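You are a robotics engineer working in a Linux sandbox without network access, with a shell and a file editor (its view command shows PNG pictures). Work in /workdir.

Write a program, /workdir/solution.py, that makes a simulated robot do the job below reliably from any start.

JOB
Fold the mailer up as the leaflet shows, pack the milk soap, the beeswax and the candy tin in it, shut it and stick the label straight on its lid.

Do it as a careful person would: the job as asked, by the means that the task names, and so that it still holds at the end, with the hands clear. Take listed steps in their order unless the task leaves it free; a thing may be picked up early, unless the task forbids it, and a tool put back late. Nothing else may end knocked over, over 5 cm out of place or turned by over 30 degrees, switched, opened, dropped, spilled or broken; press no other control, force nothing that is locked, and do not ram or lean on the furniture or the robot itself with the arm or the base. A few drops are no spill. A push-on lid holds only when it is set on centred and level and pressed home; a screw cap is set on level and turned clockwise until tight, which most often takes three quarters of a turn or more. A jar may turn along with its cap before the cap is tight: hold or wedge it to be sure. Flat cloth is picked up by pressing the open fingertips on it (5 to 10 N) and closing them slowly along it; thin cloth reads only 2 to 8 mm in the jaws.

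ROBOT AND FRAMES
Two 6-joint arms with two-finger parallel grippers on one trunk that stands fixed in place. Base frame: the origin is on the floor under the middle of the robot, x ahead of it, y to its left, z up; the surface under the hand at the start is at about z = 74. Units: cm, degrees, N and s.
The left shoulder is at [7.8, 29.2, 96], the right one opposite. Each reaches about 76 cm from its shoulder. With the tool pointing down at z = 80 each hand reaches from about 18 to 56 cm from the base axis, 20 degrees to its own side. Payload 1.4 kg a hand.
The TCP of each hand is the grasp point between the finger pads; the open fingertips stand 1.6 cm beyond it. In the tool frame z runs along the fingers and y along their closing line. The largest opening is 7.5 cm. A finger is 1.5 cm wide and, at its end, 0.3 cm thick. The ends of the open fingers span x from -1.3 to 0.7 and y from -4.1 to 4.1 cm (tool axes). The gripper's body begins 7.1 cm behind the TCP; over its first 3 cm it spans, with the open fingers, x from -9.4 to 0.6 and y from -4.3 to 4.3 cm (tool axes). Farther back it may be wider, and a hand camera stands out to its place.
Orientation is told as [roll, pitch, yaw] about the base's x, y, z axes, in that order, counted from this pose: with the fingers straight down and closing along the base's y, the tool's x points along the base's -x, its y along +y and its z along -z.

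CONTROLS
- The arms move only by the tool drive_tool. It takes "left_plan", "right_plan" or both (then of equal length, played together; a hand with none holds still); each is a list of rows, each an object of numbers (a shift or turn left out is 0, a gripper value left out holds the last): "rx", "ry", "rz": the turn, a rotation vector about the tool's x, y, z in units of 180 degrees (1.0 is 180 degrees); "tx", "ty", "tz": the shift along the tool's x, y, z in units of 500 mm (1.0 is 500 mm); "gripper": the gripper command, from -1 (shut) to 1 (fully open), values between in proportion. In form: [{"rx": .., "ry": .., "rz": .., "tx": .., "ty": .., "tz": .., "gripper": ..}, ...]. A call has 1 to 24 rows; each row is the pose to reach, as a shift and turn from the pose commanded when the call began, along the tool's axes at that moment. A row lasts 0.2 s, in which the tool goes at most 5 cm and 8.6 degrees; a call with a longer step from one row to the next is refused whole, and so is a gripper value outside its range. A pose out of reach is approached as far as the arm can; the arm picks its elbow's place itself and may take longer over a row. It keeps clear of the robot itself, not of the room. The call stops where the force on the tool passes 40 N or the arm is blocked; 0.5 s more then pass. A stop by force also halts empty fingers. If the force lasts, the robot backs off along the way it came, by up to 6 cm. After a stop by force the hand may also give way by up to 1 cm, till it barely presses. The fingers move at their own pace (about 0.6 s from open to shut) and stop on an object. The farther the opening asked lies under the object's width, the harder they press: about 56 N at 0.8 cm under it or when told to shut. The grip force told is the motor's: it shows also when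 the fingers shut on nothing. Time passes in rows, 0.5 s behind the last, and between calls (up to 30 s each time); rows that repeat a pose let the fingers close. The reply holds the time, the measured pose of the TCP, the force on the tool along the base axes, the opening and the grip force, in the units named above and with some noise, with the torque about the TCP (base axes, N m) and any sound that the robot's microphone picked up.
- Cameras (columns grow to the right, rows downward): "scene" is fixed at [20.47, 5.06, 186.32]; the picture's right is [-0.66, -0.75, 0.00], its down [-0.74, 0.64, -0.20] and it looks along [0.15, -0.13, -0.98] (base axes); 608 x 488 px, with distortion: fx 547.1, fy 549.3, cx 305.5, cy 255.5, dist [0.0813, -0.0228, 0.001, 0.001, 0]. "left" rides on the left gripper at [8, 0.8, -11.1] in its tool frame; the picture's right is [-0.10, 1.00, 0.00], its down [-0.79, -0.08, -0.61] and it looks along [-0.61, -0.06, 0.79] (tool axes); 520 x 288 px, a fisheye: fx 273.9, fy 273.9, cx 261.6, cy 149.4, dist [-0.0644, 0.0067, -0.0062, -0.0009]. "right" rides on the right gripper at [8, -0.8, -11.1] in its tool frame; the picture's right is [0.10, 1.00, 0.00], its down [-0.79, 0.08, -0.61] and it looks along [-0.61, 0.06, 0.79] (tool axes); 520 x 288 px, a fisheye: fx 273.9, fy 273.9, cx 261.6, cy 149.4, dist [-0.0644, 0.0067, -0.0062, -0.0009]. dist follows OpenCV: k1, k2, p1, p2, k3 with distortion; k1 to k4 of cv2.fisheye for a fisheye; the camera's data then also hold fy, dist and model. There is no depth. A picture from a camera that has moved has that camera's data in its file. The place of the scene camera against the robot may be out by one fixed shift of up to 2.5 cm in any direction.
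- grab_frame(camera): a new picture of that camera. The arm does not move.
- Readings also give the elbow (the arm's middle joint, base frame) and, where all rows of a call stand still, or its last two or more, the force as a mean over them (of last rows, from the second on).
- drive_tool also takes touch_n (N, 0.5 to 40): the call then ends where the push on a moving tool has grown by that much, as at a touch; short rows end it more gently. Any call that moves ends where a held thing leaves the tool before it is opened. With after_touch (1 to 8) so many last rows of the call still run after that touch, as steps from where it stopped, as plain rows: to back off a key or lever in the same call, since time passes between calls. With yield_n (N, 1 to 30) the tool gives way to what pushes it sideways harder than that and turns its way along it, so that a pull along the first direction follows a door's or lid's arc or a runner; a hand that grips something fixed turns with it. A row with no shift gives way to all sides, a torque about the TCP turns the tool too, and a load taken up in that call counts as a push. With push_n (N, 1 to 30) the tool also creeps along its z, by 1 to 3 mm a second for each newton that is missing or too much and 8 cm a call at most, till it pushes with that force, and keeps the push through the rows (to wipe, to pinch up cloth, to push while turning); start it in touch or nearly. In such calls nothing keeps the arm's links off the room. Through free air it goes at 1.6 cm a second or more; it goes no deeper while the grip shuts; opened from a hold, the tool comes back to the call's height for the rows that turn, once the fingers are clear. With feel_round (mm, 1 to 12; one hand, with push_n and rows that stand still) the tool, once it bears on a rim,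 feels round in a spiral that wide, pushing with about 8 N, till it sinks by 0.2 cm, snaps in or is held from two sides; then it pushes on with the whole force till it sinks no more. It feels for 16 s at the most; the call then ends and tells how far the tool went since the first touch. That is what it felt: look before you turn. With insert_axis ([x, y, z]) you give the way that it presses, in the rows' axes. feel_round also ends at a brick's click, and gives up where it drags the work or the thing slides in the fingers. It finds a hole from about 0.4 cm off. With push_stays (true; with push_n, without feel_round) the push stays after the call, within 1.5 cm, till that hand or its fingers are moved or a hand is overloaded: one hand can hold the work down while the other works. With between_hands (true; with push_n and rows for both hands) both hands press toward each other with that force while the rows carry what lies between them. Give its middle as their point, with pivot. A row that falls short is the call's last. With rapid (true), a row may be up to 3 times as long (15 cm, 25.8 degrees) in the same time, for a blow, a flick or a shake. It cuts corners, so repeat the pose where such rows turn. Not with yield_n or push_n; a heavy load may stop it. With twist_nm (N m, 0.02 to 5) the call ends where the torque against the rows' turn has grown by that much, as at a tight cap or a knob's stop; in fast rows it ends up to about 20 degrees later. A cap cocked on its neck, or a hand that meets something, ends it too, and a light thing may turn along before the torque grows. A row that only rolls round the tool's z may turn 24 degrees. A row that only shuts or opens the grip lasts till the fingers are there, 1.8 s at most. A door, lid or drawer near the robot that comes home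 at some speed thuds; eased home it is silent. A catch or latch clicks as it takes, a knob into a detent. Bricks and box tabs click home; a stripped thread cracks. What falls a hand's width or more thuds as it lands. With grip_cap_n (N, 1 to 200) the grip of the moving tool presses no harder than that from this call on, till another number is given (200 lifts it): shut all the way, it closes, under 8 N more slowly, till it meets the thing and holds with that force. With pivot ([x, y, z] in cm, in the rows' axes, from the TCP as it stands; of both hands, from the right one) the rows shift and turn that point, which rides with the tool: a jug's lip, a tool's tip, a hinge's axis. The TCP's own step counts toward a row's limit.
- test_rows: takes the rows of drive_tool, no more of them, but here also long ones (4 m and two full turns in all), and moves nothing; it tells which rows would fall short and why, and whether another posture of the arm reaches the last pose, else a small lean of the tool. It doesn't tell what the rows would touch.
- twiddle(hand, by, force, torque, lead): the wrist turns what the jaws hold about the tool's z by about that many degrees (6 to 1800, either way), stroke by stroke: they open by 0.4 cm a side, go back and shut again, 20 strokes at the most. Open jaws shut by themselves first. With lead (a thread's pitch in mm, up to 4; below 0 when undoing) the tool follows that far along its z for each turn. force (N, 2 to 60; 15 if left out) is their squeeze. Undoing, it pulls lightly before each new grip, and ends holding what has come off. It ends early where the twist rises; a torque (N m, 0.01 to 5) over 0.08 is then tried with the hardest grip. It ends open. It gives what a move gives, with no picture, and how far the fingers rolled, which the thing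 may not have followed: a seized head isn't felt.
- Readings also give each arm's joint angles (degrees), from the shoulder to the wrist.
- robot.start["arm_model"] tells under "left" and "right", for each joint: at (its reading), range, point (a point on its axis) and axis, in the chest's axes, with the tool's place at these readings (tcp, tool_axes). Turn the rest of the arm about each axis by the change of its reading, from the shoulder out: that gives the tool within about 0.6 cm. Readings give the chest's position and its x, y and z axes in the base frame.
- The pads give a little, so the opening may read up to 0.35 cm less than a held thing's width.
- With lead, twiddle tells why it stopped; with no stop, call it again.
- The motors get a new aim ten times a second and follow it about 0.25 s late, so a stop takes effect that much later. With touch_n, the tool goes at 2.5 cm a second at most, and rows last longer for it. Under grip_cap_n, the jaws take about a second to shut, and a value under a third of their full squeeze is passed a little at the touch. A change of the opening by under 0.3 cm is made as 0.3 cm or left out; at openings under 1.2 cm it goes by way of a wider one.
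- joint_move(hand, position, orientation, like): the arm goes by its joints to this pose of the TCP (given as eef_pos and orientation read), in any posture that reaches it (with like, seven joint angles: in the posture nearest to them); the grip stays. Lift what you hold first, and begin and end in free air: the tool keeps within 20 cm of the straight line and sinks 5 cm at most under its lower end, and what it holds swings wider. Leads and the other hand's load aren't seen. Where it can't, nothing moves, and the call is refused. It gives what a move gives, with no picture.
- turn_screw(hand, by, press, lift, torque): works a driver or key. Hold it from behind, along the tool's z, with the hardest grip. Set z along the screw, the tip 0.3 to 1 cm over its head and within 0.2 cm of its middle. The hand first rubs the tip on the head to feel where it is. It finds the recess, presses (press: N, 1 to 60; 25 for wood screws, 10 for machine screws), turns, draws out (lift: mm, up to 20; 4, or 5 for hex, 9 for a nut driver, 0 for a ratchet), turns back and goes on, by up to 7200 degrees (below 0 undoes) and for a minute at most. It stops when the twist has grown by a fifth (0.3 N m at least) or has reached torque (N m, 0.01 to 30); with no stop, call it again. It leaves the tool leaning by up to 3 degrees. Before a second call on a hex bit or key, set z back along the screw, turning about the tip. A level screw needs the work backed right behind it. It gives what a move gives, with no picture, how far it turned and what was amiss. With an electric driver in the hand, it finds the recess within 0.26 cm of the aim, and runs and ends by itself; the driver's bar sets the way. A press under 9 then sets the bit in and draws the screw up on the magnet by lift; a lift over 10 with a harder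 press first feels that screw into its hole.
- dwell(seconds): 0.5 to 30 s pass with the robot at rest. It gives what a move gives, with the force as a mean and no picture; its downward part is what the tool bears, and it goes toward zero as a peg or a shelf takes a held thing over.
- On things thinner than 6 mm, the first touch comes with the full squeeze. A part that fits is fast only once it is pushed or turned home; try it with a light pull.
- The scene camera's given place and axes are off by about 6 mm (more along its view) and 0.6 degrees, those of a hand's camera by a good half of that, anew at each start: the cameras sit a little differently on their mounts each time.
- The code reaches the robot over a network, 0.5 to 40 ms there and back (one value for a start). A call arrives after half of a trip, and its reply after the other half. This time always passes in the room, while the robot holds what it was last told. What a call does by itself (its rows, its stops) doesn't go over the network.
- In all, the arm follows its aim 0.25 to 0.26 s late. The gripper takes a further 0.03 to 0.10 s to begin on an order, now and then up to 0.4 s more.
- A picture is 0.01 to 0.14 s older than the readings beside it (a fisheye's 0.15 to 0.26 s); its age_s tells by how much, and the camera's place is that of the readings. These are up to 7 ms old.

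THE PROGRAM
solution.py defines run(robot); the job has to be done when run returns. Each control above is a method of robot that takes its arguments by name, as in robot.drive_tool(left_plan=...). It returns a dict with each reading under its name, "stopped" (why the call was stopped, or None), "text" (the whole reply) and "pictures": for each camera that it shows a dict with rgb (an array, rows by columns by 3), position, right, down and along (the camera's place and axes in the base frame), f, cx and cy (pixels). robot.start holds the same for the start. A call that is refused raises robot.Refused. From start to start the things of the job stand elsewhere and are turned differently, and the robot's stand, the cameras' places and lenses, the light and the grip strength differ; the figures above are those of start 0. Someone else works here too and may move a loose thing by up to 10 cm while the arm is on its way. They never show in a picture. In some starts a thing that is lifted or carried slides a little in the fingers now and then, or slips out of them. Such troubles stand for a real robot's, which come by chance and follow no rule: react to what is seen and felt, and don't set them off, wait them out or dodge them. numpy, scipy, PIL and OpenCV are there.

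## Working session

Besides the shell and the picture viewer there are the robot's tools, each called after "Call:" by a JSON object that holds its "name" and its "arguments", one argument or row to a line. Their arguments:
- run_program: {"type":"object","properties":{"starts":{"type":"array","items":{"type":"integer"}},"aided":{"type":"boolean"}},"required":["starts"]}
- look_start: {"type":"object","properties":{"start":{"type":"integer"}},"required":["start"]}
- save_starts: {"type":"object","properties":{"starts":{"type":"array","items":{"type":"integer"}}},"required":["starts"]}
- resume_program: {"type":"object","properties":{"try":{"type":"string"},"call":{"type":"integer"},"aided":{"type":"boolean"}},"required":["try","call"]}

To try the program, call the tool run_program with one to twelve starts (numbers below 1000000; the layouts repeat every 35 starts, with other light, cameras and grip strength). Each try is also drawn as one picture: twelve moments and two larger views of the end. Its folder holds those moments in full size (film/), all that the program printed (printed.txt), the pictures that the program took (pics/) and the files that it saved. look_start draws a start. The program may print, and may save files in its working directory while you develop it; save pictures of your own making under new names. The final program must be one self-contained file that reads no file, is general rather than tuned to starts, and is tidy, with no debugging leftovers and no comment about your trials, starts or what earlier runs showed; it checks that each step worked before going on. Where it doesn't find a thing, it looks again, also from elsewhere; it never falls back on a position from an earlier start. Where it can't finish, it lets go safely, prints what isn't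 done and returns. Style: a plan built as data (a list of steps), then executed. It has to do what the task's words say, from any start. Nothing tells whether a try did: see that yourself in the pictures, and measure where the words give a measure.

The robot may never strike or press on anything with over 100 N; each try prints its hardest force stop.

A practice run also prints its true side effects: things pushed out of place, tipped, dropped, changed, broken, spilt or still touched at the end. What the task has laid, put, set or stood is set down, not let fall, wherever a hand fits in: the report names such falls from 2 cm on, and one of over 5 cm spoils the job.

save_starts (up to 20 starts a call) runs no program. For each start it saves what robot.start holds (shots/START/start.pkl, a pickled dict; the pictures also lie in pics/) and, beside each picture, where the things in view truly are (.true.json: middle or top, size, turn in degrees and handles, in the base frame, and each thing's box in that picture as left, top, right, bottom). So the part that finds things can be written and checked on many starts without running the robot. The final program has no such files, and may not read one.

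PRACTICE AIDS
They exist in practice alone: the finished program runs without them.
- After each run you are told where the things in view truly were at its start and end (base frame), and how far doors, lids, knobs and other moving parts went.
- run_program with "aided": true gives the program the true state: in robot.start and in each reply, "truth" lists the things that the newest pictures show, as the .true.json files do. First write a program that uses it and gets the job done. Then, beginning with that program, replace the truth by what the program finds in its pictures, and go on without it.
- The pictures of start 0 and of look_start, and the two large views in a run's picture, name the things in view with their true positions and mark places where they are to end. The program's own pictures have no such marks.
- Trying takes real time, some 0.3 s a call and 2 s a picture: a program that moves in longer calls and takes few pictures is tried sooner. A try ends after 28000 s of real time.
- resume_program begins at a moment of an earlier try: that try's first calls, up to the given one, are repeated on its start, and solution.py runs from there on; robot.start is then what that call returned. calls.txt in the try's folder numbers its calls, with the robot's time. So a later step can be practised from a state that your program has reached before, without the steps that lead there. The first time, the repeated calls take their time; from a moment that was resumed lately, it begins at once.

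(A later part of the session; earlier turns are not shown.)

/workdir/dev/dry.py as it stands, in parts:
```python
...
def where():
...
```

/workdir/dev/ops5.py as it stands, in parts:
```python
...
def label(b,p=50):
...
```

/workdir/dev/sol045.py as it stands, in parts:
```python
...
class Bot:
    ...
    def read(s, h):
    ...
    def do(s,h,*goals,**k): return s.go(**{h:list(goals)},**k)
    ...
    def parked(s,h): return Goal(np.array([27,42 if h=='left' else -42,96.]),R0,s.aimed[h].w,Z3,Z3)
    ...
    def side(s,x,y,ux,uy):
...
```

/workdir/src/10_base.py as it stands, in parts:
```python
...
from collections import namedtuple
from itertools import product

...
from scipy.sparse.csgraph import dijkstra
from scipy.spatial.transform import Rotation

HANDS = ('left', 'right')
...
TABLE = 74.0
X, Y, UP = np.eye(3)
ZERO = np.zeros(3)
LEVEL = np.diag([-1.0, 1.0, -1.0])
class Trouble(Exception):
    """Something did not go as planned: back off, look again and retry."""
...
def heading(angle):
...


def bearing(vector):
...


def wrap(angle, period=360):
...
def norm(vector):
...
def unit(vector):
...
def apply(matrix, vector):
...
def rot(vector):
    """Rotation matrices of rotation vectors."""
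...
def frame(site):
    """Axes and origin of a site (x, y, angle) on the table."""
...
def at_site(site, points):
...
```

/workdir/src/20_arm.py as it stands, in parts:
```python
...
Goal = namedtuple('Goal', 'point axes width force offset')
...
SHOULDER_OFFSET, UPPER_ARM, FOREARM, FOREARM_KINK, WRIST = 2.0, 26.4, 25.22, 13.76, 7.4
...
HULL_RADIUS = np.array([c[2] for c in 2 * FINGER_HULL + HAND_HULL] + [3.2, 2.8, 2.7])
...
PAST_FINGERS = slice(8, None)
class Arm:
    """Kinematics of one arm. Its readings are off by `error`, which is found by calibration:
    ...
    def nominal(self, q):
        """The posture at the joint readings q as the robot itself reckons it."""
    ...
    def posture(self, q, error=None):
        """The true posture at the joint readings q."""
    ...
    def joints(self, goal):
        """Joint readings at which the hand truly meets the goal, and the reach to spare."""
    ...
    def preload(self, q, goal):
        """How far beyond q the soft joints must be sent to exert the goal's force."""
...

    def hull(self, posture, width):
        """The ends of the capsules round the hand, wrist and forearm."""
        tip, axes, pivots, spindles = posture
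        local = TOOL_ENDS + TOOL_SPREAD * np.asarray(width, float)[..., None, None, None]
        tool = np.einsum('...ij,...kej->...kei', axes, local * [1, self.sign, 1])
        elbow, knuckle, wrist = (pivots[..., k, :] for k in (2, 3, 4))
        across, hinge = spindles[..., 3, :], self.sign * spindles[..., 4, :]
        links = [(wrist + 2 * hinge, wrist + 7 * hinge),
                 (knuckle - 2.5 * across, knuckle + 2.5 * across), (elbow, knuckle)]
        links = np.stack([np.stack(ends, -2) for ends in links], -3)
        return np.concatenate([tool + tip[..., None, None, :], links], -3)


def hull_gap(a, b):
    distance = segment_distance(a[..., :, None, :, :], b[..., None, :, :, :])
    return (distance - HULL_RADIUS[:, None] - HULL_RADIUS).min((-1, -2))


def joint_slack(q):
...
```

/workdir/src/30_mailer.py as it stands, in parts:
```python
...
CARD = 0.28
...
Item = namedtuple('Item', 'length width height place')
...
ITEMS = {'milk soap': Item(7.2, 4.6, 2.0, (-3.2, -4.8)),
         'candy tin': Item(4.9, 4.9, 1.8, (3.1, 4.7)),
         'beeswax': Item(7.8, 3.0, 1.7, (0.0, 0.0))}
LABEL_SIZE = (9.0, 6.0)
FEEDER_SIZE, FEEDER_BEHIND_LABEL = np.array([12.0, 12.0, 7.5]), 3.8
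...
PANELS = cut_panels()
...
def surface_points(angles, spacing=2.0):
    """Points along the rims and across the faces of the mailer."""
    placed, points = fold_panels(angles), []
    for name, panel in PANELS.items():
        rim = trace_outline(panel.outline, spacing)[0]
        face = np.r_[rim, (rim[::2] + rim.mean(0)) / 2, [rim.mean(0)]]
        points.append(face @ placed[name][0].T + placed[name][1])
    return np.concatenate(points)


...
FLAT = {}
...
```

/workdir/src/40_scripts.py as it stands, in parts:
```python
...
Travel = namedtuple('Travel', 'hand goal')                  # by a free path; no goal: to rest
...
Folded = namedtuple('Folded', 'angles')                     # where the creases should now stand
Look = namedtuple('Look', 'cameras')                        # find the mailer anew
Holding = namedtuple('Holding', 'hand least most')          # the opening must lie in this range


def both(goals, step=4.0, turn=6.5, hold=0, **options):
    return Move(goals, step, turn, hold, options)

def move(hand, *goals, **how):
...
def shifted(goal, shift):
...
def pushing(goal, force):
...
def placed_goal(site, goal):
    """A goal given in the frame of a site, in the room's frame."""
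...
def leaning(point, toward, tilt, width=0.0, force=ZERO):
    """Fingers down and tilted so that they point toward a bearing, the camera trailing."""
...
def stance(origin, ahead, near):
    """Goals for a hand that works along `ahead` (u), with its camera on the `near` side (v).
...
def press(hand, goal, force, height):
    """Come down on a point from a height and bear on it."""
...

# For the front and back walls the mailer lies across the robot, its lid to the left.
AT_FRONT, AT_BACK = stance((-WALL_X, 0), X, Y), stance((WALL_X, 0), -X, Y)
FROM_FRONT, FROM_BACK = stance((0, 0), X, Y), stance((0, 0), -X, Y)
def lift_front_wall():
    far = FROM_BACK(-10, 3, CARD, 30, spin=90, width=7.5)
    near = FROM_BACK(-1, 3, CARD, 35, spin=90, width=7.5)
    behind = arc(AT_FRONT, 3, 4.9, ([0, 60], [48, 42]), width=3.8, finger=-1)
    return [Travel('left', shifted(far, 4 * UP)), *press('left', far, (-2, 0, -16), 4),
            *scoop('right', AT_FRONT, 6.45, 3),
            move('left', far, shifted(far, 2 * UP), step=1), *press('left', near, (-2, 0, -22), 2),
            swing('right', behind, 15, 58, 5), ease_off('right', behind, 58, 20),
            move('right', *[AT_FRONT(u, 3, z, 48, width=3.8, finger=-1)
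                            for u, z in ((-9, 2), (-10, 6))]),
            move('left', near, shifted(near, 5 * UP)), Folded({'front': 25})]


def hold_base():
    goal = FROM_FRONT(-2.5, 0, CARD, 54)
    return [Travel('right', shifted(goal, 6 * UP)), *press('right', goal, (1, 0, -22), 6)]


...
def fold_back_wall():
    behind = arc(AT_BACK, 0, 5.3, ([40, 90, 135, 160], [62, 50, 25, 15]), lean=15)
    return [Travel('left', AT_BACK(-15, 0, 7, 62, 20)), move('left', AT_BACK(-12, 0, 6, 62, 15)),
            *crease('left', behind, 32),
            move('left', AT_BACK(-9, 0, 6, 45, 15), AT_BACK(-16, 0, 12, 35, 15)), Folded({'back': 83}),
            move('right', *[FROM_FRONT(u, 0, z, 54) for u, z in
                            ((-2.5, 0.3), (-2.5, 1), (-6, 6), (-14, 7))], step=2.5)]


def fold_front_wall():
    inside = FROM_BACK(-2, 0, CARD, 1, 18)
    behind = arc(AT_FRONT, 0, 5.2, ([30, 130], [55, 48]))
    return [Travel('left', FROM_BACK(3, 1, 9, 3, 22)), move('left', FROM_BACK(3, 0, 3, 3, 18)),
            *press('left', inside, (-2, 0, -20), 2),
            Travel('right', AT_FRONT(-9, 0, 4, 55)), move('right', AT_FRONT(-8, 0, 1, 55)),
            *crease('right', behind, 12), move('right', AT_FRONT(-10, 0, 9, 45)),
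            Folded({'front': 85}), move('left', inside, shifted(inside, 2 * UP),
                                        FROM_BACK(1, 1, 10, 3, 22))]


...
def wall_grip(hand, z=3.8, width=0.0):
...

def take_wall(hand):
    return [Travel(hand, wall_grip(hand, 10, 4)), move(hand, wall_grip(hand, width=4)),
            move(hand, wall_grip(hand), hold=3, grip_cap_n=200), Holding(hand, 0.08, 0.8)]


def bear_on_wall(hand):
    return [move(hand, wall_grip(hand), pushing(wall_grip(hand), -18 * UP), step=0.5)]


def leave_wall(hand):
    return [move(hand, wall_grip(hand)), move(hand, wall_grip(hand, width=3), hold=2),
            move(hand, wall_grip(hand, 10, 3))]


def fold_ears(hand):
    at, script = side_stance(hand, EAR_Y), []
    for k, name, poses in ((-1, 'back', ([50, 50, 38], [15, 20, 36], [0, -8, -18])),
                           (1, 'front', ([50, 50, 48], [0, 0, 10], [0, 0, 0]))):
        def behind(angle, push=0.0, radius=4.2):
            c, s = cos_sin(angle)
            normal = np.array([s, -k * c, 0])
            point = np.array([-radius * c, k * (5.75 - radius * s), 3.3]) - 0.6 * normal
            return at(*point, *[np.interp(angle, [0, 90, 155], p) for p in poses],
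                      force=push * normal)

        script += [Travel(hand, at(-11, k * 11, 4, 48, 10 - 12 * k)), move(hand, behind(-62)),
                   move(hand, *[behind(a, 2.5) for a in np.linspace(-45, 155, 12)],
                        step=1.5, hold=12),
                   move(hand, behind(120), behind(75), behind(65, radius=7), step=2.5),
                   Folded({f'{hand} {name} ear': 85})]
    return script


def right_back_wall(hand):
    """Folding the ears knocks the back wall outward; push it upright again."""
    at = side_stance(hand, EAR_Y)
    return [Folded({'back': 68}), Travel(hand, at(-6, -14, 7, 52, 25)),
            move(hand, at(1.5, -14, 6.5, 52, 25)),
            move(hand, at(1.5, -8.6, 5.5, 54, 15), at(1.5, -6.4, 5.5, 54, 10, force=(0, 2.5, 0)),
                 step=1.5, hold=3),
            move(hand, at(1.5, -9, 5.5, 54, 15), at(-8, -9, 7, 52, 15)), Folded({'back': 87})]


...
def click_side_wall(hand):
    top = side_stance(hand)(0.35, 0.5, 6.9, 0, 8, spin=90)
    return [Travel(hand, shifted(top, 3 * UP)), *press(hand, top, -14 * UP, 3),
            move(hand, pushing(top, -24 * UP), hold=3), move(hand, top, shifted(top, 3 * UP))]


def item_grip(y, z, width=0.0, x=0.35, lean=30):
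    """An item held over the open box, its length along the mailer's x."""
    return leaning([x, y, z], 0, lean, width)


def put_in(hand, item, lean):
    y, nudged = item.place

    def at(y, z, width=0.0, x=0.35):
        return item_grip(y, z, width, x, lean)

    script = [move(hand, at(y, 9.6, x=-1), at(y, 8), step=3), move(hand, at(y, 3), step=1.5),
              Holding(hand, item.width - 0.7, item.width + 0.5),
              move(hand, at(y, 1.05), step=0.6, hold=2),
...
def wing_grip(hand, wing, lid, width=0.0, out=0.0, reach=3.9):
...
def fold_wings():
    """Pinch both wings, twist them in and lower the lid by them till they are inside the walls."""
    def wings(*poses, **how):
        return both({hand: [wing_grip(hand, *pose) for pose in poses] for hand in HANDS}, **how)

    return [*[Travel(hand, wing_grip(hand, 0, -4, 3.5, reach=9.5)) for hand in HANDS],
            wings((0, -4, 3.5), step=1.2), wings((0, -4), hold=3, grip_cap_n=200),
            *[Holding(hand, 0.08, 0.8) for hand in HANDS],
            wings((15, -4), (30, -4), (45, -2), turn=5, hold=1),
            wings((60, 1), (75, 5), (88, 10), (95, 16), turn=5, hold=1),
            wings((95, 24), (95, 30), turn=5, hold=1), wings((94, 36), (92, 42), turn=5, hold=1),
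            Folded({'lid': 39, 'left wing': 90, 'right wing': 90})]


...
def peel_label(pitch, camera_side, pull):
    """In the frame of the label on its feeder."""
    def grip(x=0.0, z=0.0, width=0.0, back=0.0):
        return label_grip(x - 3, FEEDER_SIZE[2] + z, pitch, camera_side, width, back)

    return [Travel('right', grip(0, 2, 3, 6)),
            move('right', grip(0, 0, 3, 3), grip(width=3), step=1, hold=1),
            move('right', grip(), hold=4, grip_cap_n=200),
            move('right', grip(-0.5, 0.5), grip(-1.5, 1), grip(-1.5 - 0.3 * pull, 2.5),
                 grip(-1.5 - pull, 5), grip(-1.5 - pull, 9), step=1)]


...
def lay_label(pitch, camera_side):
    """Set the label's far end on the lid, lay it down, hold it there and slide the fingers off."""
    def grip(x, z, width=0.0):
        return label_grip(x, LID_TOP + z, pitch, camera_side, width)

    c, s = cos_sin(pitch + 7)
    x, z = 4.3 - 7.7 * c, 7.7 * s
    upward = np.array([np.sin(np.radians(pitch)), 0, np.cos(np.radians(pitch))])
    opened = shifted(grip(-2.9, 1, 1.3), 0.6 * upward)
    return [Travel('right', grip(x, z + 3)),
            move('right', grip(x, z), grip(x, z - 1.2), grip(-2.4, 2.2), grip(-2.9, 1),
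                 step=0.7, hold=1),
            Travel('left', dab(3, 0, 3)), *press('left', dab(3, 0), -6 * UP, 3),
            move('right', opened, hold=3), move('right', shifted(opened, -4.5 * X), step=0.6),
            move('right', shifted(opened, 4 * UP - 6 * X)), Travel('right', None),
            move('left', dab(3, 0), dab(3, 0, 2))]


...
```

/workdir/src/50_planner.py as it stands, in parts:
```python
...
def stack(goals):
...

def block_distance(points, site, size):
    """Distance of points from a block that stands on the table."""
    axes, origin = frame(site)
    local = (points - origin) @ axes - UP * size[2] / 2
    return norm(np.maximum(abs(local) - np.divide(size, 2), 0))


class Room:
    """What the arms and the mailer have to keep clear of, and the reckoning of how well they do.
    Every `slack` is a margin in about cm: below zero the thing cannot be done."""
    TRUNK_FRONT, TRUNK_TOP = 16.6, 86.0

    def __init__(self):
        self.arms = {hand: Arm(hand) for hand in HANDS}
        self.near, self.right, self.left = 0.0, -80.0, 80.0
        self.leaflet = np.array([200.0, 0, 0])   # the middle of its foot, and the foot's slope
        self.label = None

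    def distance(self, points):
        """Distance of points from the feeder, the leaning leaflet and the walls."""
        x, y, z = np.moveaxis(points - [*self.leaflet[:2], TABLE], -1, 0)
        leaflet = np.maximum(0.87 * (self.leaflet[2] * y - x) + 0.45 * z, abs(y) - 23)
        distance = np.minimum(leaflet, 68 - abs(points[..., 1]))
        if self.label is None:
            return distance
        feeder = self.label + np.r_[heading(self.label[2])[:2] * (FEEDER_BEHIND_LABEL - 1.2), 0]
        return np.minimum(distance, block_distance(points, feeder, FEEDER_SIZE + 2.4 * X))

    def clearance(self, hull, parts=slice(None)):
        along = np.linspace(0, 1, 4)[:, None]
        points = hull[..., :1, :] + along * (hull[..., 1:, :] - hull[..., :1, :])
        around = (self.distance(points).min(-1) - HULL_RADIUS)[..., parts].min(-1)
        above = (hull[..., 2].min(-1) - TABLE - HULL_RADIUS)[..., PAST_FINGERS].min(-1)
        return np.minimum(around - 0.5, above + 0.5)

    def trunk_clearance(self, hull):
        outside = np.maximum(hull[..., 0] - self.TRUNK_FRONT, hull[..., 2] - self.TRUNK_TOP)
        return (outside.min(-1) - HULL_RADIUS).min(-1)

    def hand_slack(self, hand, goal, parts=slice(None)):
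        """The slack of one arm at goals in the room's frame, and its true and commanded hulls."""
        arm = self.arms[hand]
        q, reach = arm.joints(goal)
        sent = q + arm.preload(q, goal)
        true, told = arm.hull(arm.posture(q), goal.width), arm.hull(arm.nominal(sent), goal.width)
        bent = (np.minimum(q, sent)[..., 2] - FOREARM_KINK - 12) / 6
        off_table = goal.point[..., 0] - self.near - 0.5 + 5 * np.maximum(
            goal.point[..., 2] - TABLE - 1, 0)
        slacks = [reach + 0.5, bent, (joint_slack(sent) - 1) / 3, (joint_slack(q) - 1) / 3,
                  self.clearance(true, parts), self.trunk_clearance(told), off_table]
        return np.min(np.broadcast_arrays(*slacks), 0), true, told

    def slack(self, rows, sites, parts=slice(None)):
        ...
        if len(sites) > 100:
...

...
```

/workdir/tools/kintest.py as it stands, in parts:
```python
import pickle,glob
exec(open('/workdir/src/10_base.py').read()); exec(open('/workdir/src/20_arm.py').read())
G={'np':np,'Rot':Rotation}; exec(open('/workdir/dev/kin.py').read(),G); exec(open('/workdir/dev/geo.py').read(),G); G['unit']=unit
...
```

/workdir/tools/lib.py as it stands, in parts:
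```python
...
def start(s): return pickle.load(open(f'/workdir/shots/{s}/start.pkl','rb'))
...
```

```bash
cd /workdir
python3 - <<'E'
import re
p='src/10_base.py'; s=open(p).read()
s=s.replace("from itertools import product","from itertools import combinations, product")
s=s.replace("from scipy.spatial.transform","from scipy.spatial import KDTree\nfrom scipy.spatial.transform")
open(p,'w').write(s)

p='src/20_arm.py'; s=open(p).read()
s=s.replace('''def hull_gap(a, b):''','''def hull_points(hull, count):
    along = np.linspace(0, 1, count)[:, None]
    return hull[..., :1, :] + along * (hull[..., 1:, :] - hull[..., :1, :])


def hull_gap(a, b):''')
s=s.replace('''    def hull(self, posture, width):''','''    def parked(self, swing, width=0.0):
        """A goal high above the table, swung out to the arm's own side."""
        out = heading(self.sign * swing)
        return Goal(self.shoulder + 25 * out + 3 * UP, rot(self.sign * swing * UP) @ LEVEL, width,
                    ZERO, ZERO)

    def hull(self, posture, width):''')
open(p,'w').write(s)

p='src/30_mailer.py'; s=open(p).read()
s=s.replace("""         'candy tin': Item(4.9, 4.9, 1.8, (3.1, 4.7)),
         'beeswax': Item(7.8, 3.0, 1.7, (0.0, 0.0))}""","""         'beeswax': Item(7.8, 3.0, 1.7, (3.6, 5.6)),
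         'candy tin': Item(4.9, 4.9, 1.8, (0.8, 0.8))}""")
s=s.replace("face = np.r_[rim, (rim[::2] + rim.mean(0)) / 2, [rim.mean(0)]]","face = np.r_[rim, (2 * rim + rim.mean(0)) / 3, (rim[::2] + 2 * rim.mean(0)) / 3]")
open(p,'w').write(s)

p='src/40_scripts.py'; s=open(p).read()
s=s.replace("Look = namedtuple('Look', 'cameras')                        # find the mailer anew","Glance = namedtuple('Glance', '')                           # the mailer must not have moved")
s=s.replace("""must lie in this range
""","""must lie in this range

# One hand's hold on the mailer while the other works: the scripts that take it and leave it.
Hold = namedtuple('Hold', 'hand take leave')
""")
s=s.replace("""    return [Travel('left', shifted(far, 4 * UP)), *press('left', far, (-2, 0, -16), 4),
""","""    return [Travel('left', shifted(far, 4 * UP)), Glance(), *press('left', far, (-2, 0, -16), 4),
""")
s=s.replace("""def hold_base():
    goal = FROM_FRONT(-2.5, 0, CARD, 54)
    return [Travel('right', shifted(goal, 6 * UP)), *press('right', goal, (1, 0, -22), 6)]
""","""def base_hold():
    goal = FROM_FRONT(-2.5, 0, CARD, 54)
    out = [FROM_FRONT(u, 0, z, 54) for u, z in ((-2.5, 1), (-6, 6), (-14, 7))]
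    return Hold('right', [Travel('right', shifted(goal, 6 * UP)), Glance(),
                          *press('right', goal, (1, 0, -22), 6)],
                [move('right', goal, *out, step=2.5)])
""")
s=s.replace("""            move('left', AT_BACK(-9, 0, 6, 45, 15), AT_BACK(-16, 0, 12, 35, 15)), Folded({'back': 83}),
            move('right', *[FROM_FRONT(u, 0, z, 54) for u, z in
                            ((-2.5, 0.3), (-2.5, 1), (-6, 6), (-14, 7))], step=2.5)]
""","""            move('left', AT_BACK(-9, 0, 6, 45, 15), AT_BACK(-16, 0, 12, 35, 15)),
            Folded({'back': 83})]
""")
s=s.replace("""    return [Travel('left', FROM_BACK(3, 1, 9, 3, 22)), move('left', FROM_BACK(3, 0, 3, 3, 18)),
            *press('left', inside, (-2, 0, -20), 2),""","""    return [Travel('left', FROM_BACK(3, 1, 9, 3, 22)), Glance(),
            move('left', FROM_BACK(3, 0, 3, 3, 18)), *press('left', inside, (-2, 0, -20), 2),""")
a=s.index("def take_wall(hand):"); b=s.index("def fold_ears(hand):")
s=s[:a]+'''def bear_on_wall(hand):
    return move(hand, wall_grip(hand), pushing(wall_grip(hand), -18 * UP), step=0.5)


def wall_hold(hand):
    take = [Travel(hand, wall_grip(hand, 10, 4)), Glance(), move(hand, wall_grip(hand, width=4)),
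            move(hand, wall_grip(hand), hold=3, grip_cap_n=200), Holding(hand, 0.08, 0.8),
            bear_on_wall(hand)]
    leave = [move(hand, wall_grip(hand)), move(hand, wall_grip(hand, width=3), hold=2),
             move(hand, wall_grip(hand, 10, 3))]
    return Hold(hand, take, leave)


def carry(hand, sites):
    """In the room's frame: lift the front wall a little and take the mailer through the sites."""
    return [move(hand, placed_goal(sites[0], wall_grip(hand))),
            move(hand, *[placed_goal(site, wall_grip(hand, 4.6)) for site in sites],
                 step=1.5, turn=5)]


'''+s[b:]
s=s.replace("""    return [Folded({'back': 68}), Travel(hand, at(-6, -14, 7, 52, 25)),
            move(hand, at(1.5, -14, 6.5, 52, 25)),""","""    return [Travel(hand, at(-6, -14, 7, 52, 25)), move(hand, at(1.5, -14, 6.5, 52, 25)),""")
s=s.replace("""    return [Travel(hand, shifted(top, 3 * UP)), *press(hand, top, -14 * UP, 3),""","""    return [Travel(hand, shifted(top, 3 * UP)), Glance(), *press(hand, top, -14 * UP, 3),""")
s=s.replace('''def item_grip(y, z, width=0.0, x=0.35, lean=30):
    """An item held over the open box, its length along the mailer's x."""
    return leaning([x, y, z], 0, lean, width)


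def put_in(hand, item, lean):
    y, nudged = item.place

    def at(y, z, width=0.0, x=0.35):
        return item_grip(y, z, width, x, lean)

    script = [move(hand, at(y, 9.6, x=-1), at(y, 8), step=3), move(hand, at(y, 3), step=1.5),
''','''def item_grip(item, lean, back=0.0):
    """In an item's frame: the open fingers on either side of it, or drawn back from there."""
    goal = leaning(0.8 * UP, 0, lean, item.width + 2.4)
    return shifted(goal, -back * goal.axes[:, 2])


def pick_up(item, lean, squeeze):
    shut = item_grip(item, lean)._replace(width=0.0)
    holding = Holding('left', item.width - 0.7, item.width + 0.5)
    return [move('left', item_grip(item, lean, 2.5)), move('left', item_grip(item, lean), step=0.8),
            move('left', shut, hold=6, grip_cap_n=squeeze), holding,
            move('left', shifted(shut, 3 * UP), step=0.8), holding]


def set_down(item, lean):
    shut = item_grip(item, lean)._replace(width=0.0)
    return [Travel('left', shifted(shut, 3 * UP)), move('left', shut, step=0.7, hold=1),
            move('left', item_grip(item, lean), hold=3), move('left', item_grip(item, lean, 6))]


def rake(item, tilt, camera_side):
    """Reach over a far item, with x pointing away from the shoulder, and draw it nearer."""
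    at = stance((0, 0), X, camera_side * Y)
    beyond = item.length / 2 + item.height * np.tan(np.radians(tilt)) + 0.5
    return [Travel('left', at(beyond - 2, 0, 5, tilt)),
            *press('left', at(beyond, 0, 0, tilt), -2 * UP, 3),
            move('left', at(beyond - 15, 0, 0, tilt, force=-2 * UP), step=1.5),
            move('left', at(beyond - 13, 0, 1, tilt), at(beyond - 13, 0, 6, tilt))]


def put_in(item, lean):
    hand, (y, nudged) = 'left', item.place

    def at(y, z, width=0.0, x=0.35):
        return leaning([x, y, z], 0, lean, width)

    script = [Travel(hand, at(15, 4.5, x=-3)), Glance(),
              move(hand, at(14.5, 9.6, x=-2), at(y, 9.6, x=-1), at(y, 8), step=3),
              move(hand, at(y, 3), step=1.5),
''')
s=s.replace("""    return [*[Travel(hand, wing_grip(hand, 0, -4, 3.5, reach=9.5)) for hand in HANDS],
""","""    return [*[Travel(hand, wing_grip(hand, 0, -4, 3.5, reach=9.5)) for hand in HANDS], Glance(),
""")
s=s.replace("""    return [Travel('right', grip(0, 2, 3, 6)),
            move('right', grip(0, 0, 3, 3), grip(width=3), step=1, hold=1),""","""    return [Travel('right', grip(0, 2, 3, 6)),
            move('right', grip(0, 0, 3, 3), grip(width=3), step=1, hold=1),""")
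s=s.replace("""    return [Travel('right', grip(x, z + 3)),
""","""    return [Travel('right', grip(x, z + 3)), Glance(),
""")
s=s.replace('''# For the front and back walls the mailer lies across''','''# Pairs of notches in the flat blank's outline that take a fingertip each: x, y and the way out.
NOTCHES = [((6.3, 14.8, 45), (-6.3, -14.8, -135)), ((-6.3, 14.8, 135), (6.3, -14.8, -45)),
           ((23.3, 8.4, 50), (-11.7, 0, 180)), ((23.3, -8.4, -50), (-11.7, 0, 180))]


def in_notches(arms, notches, site, out=0.0, z=0.0, squeeze=0.0, down=0.0):
    """In the room's frame: the left and the right fingertip in two notches of the blank."""
    points = at_site(site, np.array([(x, y, z) + out * heading(way) for x, y, way in notches]))
    points, goals = np.moveaxis(points, -2, 0), {}
    for hand, point, opposite in zip(HANDS, points, points[::-1]):
        away = point - arms[hand].shoulder
        goals[hand] = leaning(point, bearing(away), np.clip(2.2 * (norm(away[..., :2]) - 40), 0, 36),
                              0.0, squeeze * unit(opposite - point) - down * UP)
    return goals


def slide_blank(arms, notches, sites):
    def through(*poses, **how):
        goals = [in_notches(arms, notches, *pose) for pose in poses]
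        return both({hand: [goal[hand] for goal in goals] for hand in HANDS}, **how)

    first, last = sites[0], sites[-1]
    return [*[Travel(*pair) for pair in in_notches(arms, notches, first, 2, 5).items()], Glance(),
            through((first, 2, 1.2)),
            through((first, 2, 0), (first, 2, 0, 0, 3), (first, 0, 0, 3, 3), step=0.5),
            through(*[(site, 0, 0, 3, 3) for site in sites[1:]], step=1.5, hold=1),
            through((last, 0, 0, 0, 3), (last, 1.1), (last, 1.1, 2), step=1),
            through((last, 1.1, 6))]


# For the front and back walls the mailer lies across''')
open(p,'w').write(s)

p='src/50_planner.py'; s=open(p).read()
s=s[:s.index("class Room:")]+'''class Room:
    """What the arms and the mailer have to keep clear of, and the reckoning of how well they do.
    Every `slack` is a margin in about cm: below zero the thing cannot be done."""
    TRUNK_FRONT, TRUNK_TOP = 16.6, 86.0

    def __init__(self):
        self.arms = {hand: Arm(hand) for hand in HANDS}
        self.near, self.right, self.left = 0.0, -80.0, 80.0
        self.leaflet = np.array([200.0, 0, 0])   # the middle of its foot, and the foot's slope
        self.label, self.items = None, {}
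        self.site, self.angles, self.card = None, FLAT, KDTree([ZERO])

    def place_mailer(self, site, angles):
        self.site, self.angles = site, angles
        self.card = KDTree(at_site(site, surface_points(angles)))

    def distance(self, points):
        """Distance of points from the feeder, the leaning leaflet and the walls."""
        x, y, z = np.moveaxis(points - [*self.leaflet[:2], TABLE], -1, 0)
        leaflet = np.maximum(0.87 * (self.leaflet[2] * y - x) + 0.45 * z, abs(y) - 23)
        distance = np.minimum(leaflet, 68 - abs(points[..., 1]))
        if self.label is None:
            return distance
        feeder = self.label + np.r_[heading(self.label[2])[:2] * (FEEDER_BEHIND_LABEL - 1.2), 0]
        return np.minimum(distance, block_distance(points, feeder, FEEDER_SIZE + 2.4 * X))

    def clearance(self, hull, parts=slice(None)):
        around = (self.distance(hull_points(hull, 4)).min(-1) - HULL_RADIUS)[..., parts].min(-1)
        above = (hull[..., 2].min(-1) - TABLE - HULL_RADIUS)[..., PAST_FINGERS].min(-1)
        return np.minimum(around - 0.5, above + 0.5)

    def loose_clearance(self, hull, without=None):
        """How far hulls keep from the mailer and the items."""
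        points = hull_points(hull, 6)
        distance = self.card.query(points, distance_upper_bound=10)[0]
        for name in self.items.keys() - {without}:
            distance = np.minimum(distance, block_distance(points, self.items[name], ITEMS[name][:3]))
        return (distance.min(-1) - HULL_RADIUS).min(-1)

    def trunk_clearance(self, hull):
        outside = np.maximum(hull[..., 0] - self.TRUNK_FRONT, hull[..., 2] - self.TRUNK_TOP)
        return (outside.min(-1) - HULL_RADIUS).min(-1)

    def hand_slack(self, hand, goal, parts=slice(None)):
        """The slack of one arm at goals in the room's frame, and its true and commanded hulls."""
        arm = self.arms[hand]
        q, reach = arm.joints(goal)
        sent = q + arm.preload(q, goal)
        true, told = arm.hull(arm.posture(q), goal.width), arm.hull(arm.nominal(sent), goal.width)
        bent = (np.minimum(q, sent)[..., 2] - FOREARM_KINK - 12) / 6
        off_table = goal.point[..., 0] - self.near - 0.5 + 5 * np.maximum(
            goal.point[..., 2] - TABLE - 1, 0)
        slacks = [reach + 0.5, bent, (joint_slack(sent) - 1) / 3, (joint_slack(q) - 1) / 3,
                  self.clearance(true, parts), self.trunk_clearance(told), off_table]
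        return np.min(np.broadcast_arrays(*slacks), 0), true, told

    def hands_slack(self, goals, parts=slice(None)):
        """The slack of one hand, or of both and between them, at goals in the room's frame."""
        slacks, *hulls = zip(*[self.hand_slack(*pair, parts) for pair in goals.items()])
        slack = np.min(slacks, 0)
        alive = slack > -1
        if len(goals) == 2 and alive.any():
            for left, right in hulls:
                slack[alive] = np.minimum(slack[alive], hull_gap(left[alive], right[alive]) + 0.3)
        return slack

    def slack(self, rows, sites, parts=slice(None)):
        """The slack of a script's moments (columns) with its frame at each of the sites."""
        sites = np.atleast_2d(np.asarray(sites, float))
        slack = np.zeros((len(sites), len(rows)))
        for hands in {frozenset(row) for row in rows}:
            columns = [k for k, row in enumerate(rows) if row.keys() == hands]
            goals = {hand: stack([rows[k][hand] for k in columns]) for hand in hands}
            slack[:, columns] = in_batches(
                lambda some: self.hands_slack({hand: placed_goal(some[:, None], goal)
                                               for hand, goal in goals.items()}, parts),
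                sites, 1500 // len(columns) + 1)
        return slack

    def mailer_slack(self, sites):
        """How well the mailer stands on the table at the sites, clear of the things round it."""
        card, base = surface_points(self.angles, 4.0), np.c_[PANELS['base'].outline, np.zeros(4)]
        around = in_batches(lambda some: self.distance(at_site(some, card)).min(-1), sites, 300)
        return np.minimum(around - 0.7, at_site(sites, base)[..., 0].min(-1) - self.near)


def course(arm, start, end, shares):
    """Goals on the way between two postures; the fingertips go evenly round the shoulder."""
    tips = arm.posture(np.array([start, end])).tip - arm.shoulder
    swing, radius, height = (np.interp(shares, [0, 1], ends) for ends in
                             (bearing(tips), norm(tips[:, :2]), tips[:, 2]))
    points = arm.shoulder + radius[:, None] * heading(swing) + height[:, None] * UP
    axes = arm.posture(start + shares[:, None] * (end - start)).axes
    return Goal(points, axes, np.zeros(len(shares)), 0 * points, 0 * points)


def find_way(room, hand, start, goal, other_hull):
    """A short track through free air: the cheapest chain of courses between scattered stops."""
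    arm, random = room.arms[hand], np.random.default_rng(0)

    def toll(track):
        slack, hull, _ = room.hand_slack(hand, track._replace(width=max(start.width, goal.width)))
        free = np.min([room.loose_clearance(hull), room.clearance(hull) + 1,
                       track.point[:, 2] - TABLE, hull_gap(hull, other_hull) - 0.5], 0)
        return (0.3 * np.maximum(3.5 - free, 0) ** 2 + 30 * np.maximum(0.7 - free, 0)
                + 200 * np.maximum(-slack, 0))

    ends, resting = arm.joints(stack([start, goal]))[0], arm.joints(arm.parked(45))[0]
    stops = course(arm, *ends, np.clip(random.uniform(-1, 2, 150), 0, 1))
    scatter = random.uniform([-14, -14, -2], [8, 14, 20], (150, 3)) - 6 * stops.axes[..., 2]
    stops = shifted(stops, scatter * random.uniform(0.15, 1, (150, 1)))
    q = np.r_[ends, [resting], arm.joints(stops)[0][np.argsort(toll(stops) // 2, stable=True)[:60]]]
    tips = arm.posture(q).tip
    rows = np.maximum(norm(tips[:, None] - tips) / 4.2, abs(q[:, None] - q).max(-1) / 7)

    def leg(a, b, per_row):
        return course(arm, q[a], q[b], np.linspace(0, 1, int(per_row * rows[a, b]) + 2)[1:])

    cost, checked = rows + 1, set()
    while len(checked) < 250:
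        chain = walk_back(dijkstra(cost, indices=0, return_predecessors=True)[1], 1)
        fresh = set(zip(chain, chain[1:])) - checked
        if not fresh:
            break
        for a, b in fresh:
            cost[a, b] += toll(leg(a, b, 2))[:-1].sum() + (b != 1) * toll(leg(b, b, 1))[0]
        checked |= fresh
    else:
        known = np.zeros_like(cost)
        known[tuple(zip(*checked))] = 1
        chain = walk_back(dijkstra(cost + 1e4 * (1 - known), indices=0, return_predecessors=True)[1], 1)
    track = Goal(*map(np.concatenate, zip(*[leg(a, b, 1) for a, b in zip(chain, chain[1:])])))
    widths = np.linspace(start.width, goal.width, len(track.point) + 1)[1:]
    return [*map(Goal._make, zip(*track._replace(width=widths)))][:-1] + [goal]


class Routes:
    """The cheapest ways to take the mailer anywhere else. A grip gives the hands' goals with
    the mailer at a site; on the way it may be changed for another."""
    STEP = np.array([2.5, 2.5, 12.0])
    REGRIP = 15

    def __init__(self, room, grips):
        self.corner = np.r_[(room.site[:2] - [22, -22]) % self.STEP[:2] + [22, -22],
                            room.site[2] - 180]
        self.shape = np.array([15, 21, 31])
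        sites = self.corner + self.STEP * np.indices(self.shape).reshape(3, -1).T
        standing = room.mailer_slack(sites)
        open_ = standing > min(-3, room.mailer_slack(room.site[None])[0] - 1)
        self.toll = np.full((len(grips), len(sites)), np.inf)
        for toll, grip in zip(self.toll, grips):
            slack = in_batches(lambda some: room.hands_slack(grip(some)), sites[open_], 1500)
            toll[open_] = np.where(slack > -1, 1 + 4 * np.maximum(1 - slack, 0) ** 2
                                   + 3 * np.maximum(1.5 - standing[open_], 0) ** 2, np.inf)
        nodes = np.arange(self.toll.size).reshape(-1, *self.shape)
        links = [(along[:-1], along[1:], 1) for along in (np.moveaxis(nodes, k, 0) for k in (1, 2, 3))]
        links += [(a, b, self.REGRIP) for a, b in combinations(nodes, 2)]
        a, b, length = (np.concatenate([np.broadcast_to(link[k], link[0].shape).ravel()
                                        for link in links]) for k in range(3))
        weights = length * (self.toll.flat[a] + self.toll.flat[b]) / 2
        passable = np.isfinite(weights)
        graph = sparse.csr_matrix((weights[passable], (a[passable], b[passable])), 2 * [nodes.size])
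        starts = self.cell(room.site) + len(sites) * np.arange(len(grips))
        costs, self.previous, _ = dijkstra(graph, False, starts, True, min_only=True)
        self.sites, self.costs = sites, costs.reshape(self.toll.shape)

    def cell(self, sites):
        offsets = sites - self.corner
        offsets[..., 2] %= 360
        cells = np.clip(np.round(offsets / self.STEP).astype(int), 0, self.shape - 1)
        return np.ravel_multi_index(cells.T, self.shape)

    def cost(self, sites):
        return self.costs[:, self.cell(sites)].min(0)

    def legs(self, target):
        """The way to the target as (number of the grip, sites) for each grip that it takes."""
        cell = self.cell(target)
        last = self.costs[:, cell].argmin() * len(self.sites) + cell
        grips, cells = np.divmod(walk_back(self.previous, last), len(self.sites))
        sites = self.sites[cells]
        sites = np.r_[sites, [[*target[:2], sites[-1, 2] + wrap(target[2] - sites[-1, 2])]]]
        grips = np.r_[grips, grips[-1]]
        changes = np.flatnonzero(np.diff(grips)) + 1
        return [(grip, self.straightened(grip, some))
                for grip, some in zip(grips[np.r_[0, changes]], np.split(sites, changes))]

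    def straightened(self, grip, sites):
        way, at = [sites[0]], 0
        while at < len(sites) - 1:
            for to in range(len(sites) - 1, at, -1):
                count = int(2 * abs((sites[to] - sites[at]) / self.STEP).max()) + 2
                line = np.linspace(sites[at], sites[to], count)
                tolls = [self.toll[grip, self.cell(way)].max() for way in (line, sites[at:to + 1])]
                if tolls[0] <= tolls[1] + 1:
                    break
            way, at = way + list(line[1:]), to
        return np.array(way)


def choose_site(room, rows, facing, routes):
    """The site near which a script has the most slack, if it is not too far to get to; and that
    slack. The script's moments are tried on all sites only once they have proved to be tight."""
    steps = np.array([2.0, 2.0, 6.0])
    shape = (13, 22, 11)
    sites = [32, -16, facing - 30] + steps * np.indices(shape).reshape(3, -1).T
    cost = routes.cost(sites)
    if not np.isfinite(cost).any():
        raise Trouble('the hands find no way to move the mailer')
    slack, tried = np.clip(room.mailer_slack(sites), -3, 1), set()
    while True:
        nearby = ndimage.uniform_filter(slack.reshape(shape), 3, mode='nearest').ravel()
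        best = np.argmax(slack + nearby - 0.005 * cost - 0.002 * abs(sites[:, 2] - facing))
        around = sites[best] + np.r_[[ZERO], np.diag(steps), -np.diag(steps)]
        tight = set(room.slack(rows, around).argmin(1)) - tried
        if not tight:
            return sites[best], slack[best]
        tried |= tight
        alive = slack > -3
        slack[alive] = room.slack([rows[k] for k in tight], sites[alive]).min(1).clip(-3, slack[alive])


def trodden(room, tracks):
    """The points of the table that the hands come near on their (hand, goals)."""
    points = []
    for hand, goals in tracks:
        hull = hull_points(room.hand_slack(hand, goals)[1], 4)
        points.append(hull[hull[..., 2] - HULL_RADIUS[:, None] < TABLE + 3.5])
    return np.concatenate(points)


def choose_grip(room, name, leans):
    """The item's site, turned the way that the left hand can take it, and the hand's lean."""
    item, site = ITEMS[name], room.items[name]
    turns = np.arange(0, 360, 15 if item.length == item.width else 180)
    choices = [(site + turn * UP, lean) for turn, lean in product(turns, leans)]
    goals = stack([placed_goal(site, item_grip(item, lean, back))
                   for site, lean in choices for back in (0, 8)])
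    slack, hull, _ = room.hand_slack('left', goals)
    slack = np.minimum(slack, room.loose_clearance(hull, name) + 0.7).reshape(-1, 2).min(1)
    outward = bearing(site - room.arms['left'].shoulder)
    awkward = [abs(lean - 30) / 50 + abs(wrap(site[2] - outward)) / 300 for site, lean in choices]
    best = np.argmax(np.minimum(slack, 1.5) - awkward - 10 * (slack < 0))
    return choices[best] if slack[best] >= 0 else None


def choose_parking(room, name, lean, busy):
    """A place for an item off the busy part of the table, where it is easily taken up again."""
    places = np.array(list(product(np.arange(room.near + 6, room.near + 42, 2),
                                   np.arange(22, room.left - 6, 2), [TABLE])))
    sites = np.c_[places[:, :2], bearing(places - room.arms['left'].shoulder)]
    rows = [{'left': item_grip(ITEMS[name], angle, back)} for angle in (lean, 30) for back in (0, 8)]
    apart = [norm(places[:, :2] - site[:2]) - 9.5 for other, site in room.items.items() if other != name]
    fit_for_it = np.min([room.slack(rows, sites).min(1), room.card.query(places)[0] - 7, *apart], 0)
    score = (np.minimum(busy.query(places[:, :2])[0], 9) + 10 * np.minimum(fit_for_it - 0.5, 0)
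             + 0.1 * places[:, 1] - 0.03 * norm(places[:, :2] - room.items[name][:2]))
    return sites[score.argmax()]


def viewing(arm, aim, toward, zenith, distance, spin, off_axis=28):
    """Goals at which a hand's camera looks at a point past the open fingers."""
    view = leaning(aim, toward, zenith).axes
    axes = view @ rot(np.multiply.outer(spin, UP)) @ rot(off_axis * Y)
    points = aim - np.asarray(distance)[..., None] * view[..., 2] - apply(axes, arm.seat)
    return Goal(points, axes, 7.5 + 0 * points[..., 0], 0 * points, 0 * points)


def choose_views(room, hand, aim, count, taken):
    """Views of a point from postures unlike one another and unlike those already taken."""
    arm, random = room.arms[hand], np.random.default_rng(len(taken))
    goals = viewing(arm, aim, *random.uniform([-180, 0, 29, -180], [180, 52, 40, 180], (3000, 4)).T)
    slack, hull, _ = room.hand_slack(hand, goals)
    q = arm.joints(goals)[0]
    free = np.flatnonzero((slack > 2.5) & (goals.point[:, 2] > TABLE + 12)
                          & (arm.sign * hull[..., 1].min((-1, -2)) > -28))
    if len(free) < count:
        raise Trouble(f'the {hand} hand finds no view of the table')
    scale, chosen = 1 / q[free].std(0), []
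    for _ in range(count):
        others = np.array([np.median(q[free], 0), *taken, *q[chosen]])
        chosen.append(free[norm((q[free, None] - others) * scale).min(1).argmax()])
    return [Goal(*(part[k] for part in goals)) for k in sorted(chosen, key=lambda k: q[k, 5])]


'''
s=s.replace('''def block_distance(''','''def in_batches(function, values, size):
    return np.concatenate([function(values[k:k + size]) for k in range(0, len(values), size)])


def walk_back(previous, node):
    """The nodes of a shortest path, from its start to this node."""
    chain = [node]
    while previous[chain[0]] >= 0:
        chain.insert(0, previous[chain[0]])
    return chain


def block_distance(''')
open(p,'w').write(s)
E
python3 -c "import numpy, scipy, cv2, sys; print(numpy.__version__, scipy.__version__, cv2.__version__, sys.version)"; python3 dev/mont.py 045 3 1 311_right 314_right 321_right 332_left 306_scene 334_scene; sed -n 1,40p dev/ops5.py | cut -c1-260
```

```text
2.3.5 1.16.1 4.12.0 3.13.15 (main, Aug  5 2026, 12:25:43) [GCC 15.3.0]
def labelgrip(o,az,p,s,w=0,side=1,n=0,F=Z3,z=0,back=0):
    """o = a point, tool along az pitched down by p, tip s beyond o"""
    c,si=cs(az); u=np.array([c,si,0]); cp,sp=cs(p); ax=u*cp-UP*sp; x=np.cross(UP,u)*side; R=np.c_[x,np.cross(ax,x),ax]
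    return Goal(np.array(o,float)+u*s+UP*z+(u*sp+UP*cp)*n-ax*back,R,w,np.array(F,float),Z3)
def lab(b,tag):
    t=b.things.get('label'); print(tag,t and {k:v for k,v in t.items() if k not in ('name','box')},b.last['right_grip_width'],b.last['right_contact_force'])
def label(b,p=50):
    az=16; c=np.array([55.8,-31.3,81.5]); u=np.array([*cs(az),0]); o=c-u*3.0; G=lambda s=0,w=0,**k:labelgrip(o,az,p,s,w,-1,**k); b.exp()
    b.do('right',G(0,3,back=7,z=2)); b.do('right',G(0,3,back=3),G(0,3),step=1,hold=1); b.do('right',G(0,0),hold=4); b.look('right')
    b.do('right',*[G(s,z=z) for s,z in [(-.5,.5),(-1.5,1),(-4,2),(-9,3),(-11,8)]],step=1); lab(b,'pulled'); b.sync()
    az2=lg(b.M[1])[2]; P=lambda x,z,w=0,**k:labelgrip(b.M[0]+b.M[1]@[x,0,6.9],az2,35,0,w,-1,z=z,**k)
    W=lambda x,y,z=0,f=0,w=0:down(b.M[0]+b.M[1]@[x,y,6.9+z],85,w,[0,0,-f],36,-95)
    b.do('right',P(-1.8,9)); b.look('right'); b.exp('lid','tuck','front','wingL','wingR'); b.do('right',P(-1.7,5.5),P(-1.7,4),P(-2.4,2),P(-2.9,.8),step=.7,hold=1); lab(b,'laid')
    b.do('left',W(3,6,5),W(3,0,3)); b.do('left',W(3,0),W(3,0,f=6),step=.6,hold=2); b.do('right',P(-2.9,.8,1.3,n=.6),hold=3); b.do('right',P(-7,.8,1.3,n=.6),step=.6); b.look('right'); lab(b,'out')
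    b.raise_('right',5); b.park('right'); b.raise_('left',2)
    for x in (1.8,-1.8):
        for y in (-2.2,0,2.2): b.do('left',W(x,y,1.5,w=3.8),W(x,y,w=3.8),W(x,y,f=10,w=3.8),W(x,y,w=3.8),W(x,y,1.5,w=3.8),step=.8)
    b.look('left'); lab(b,'dabbed'); b.truth()
```

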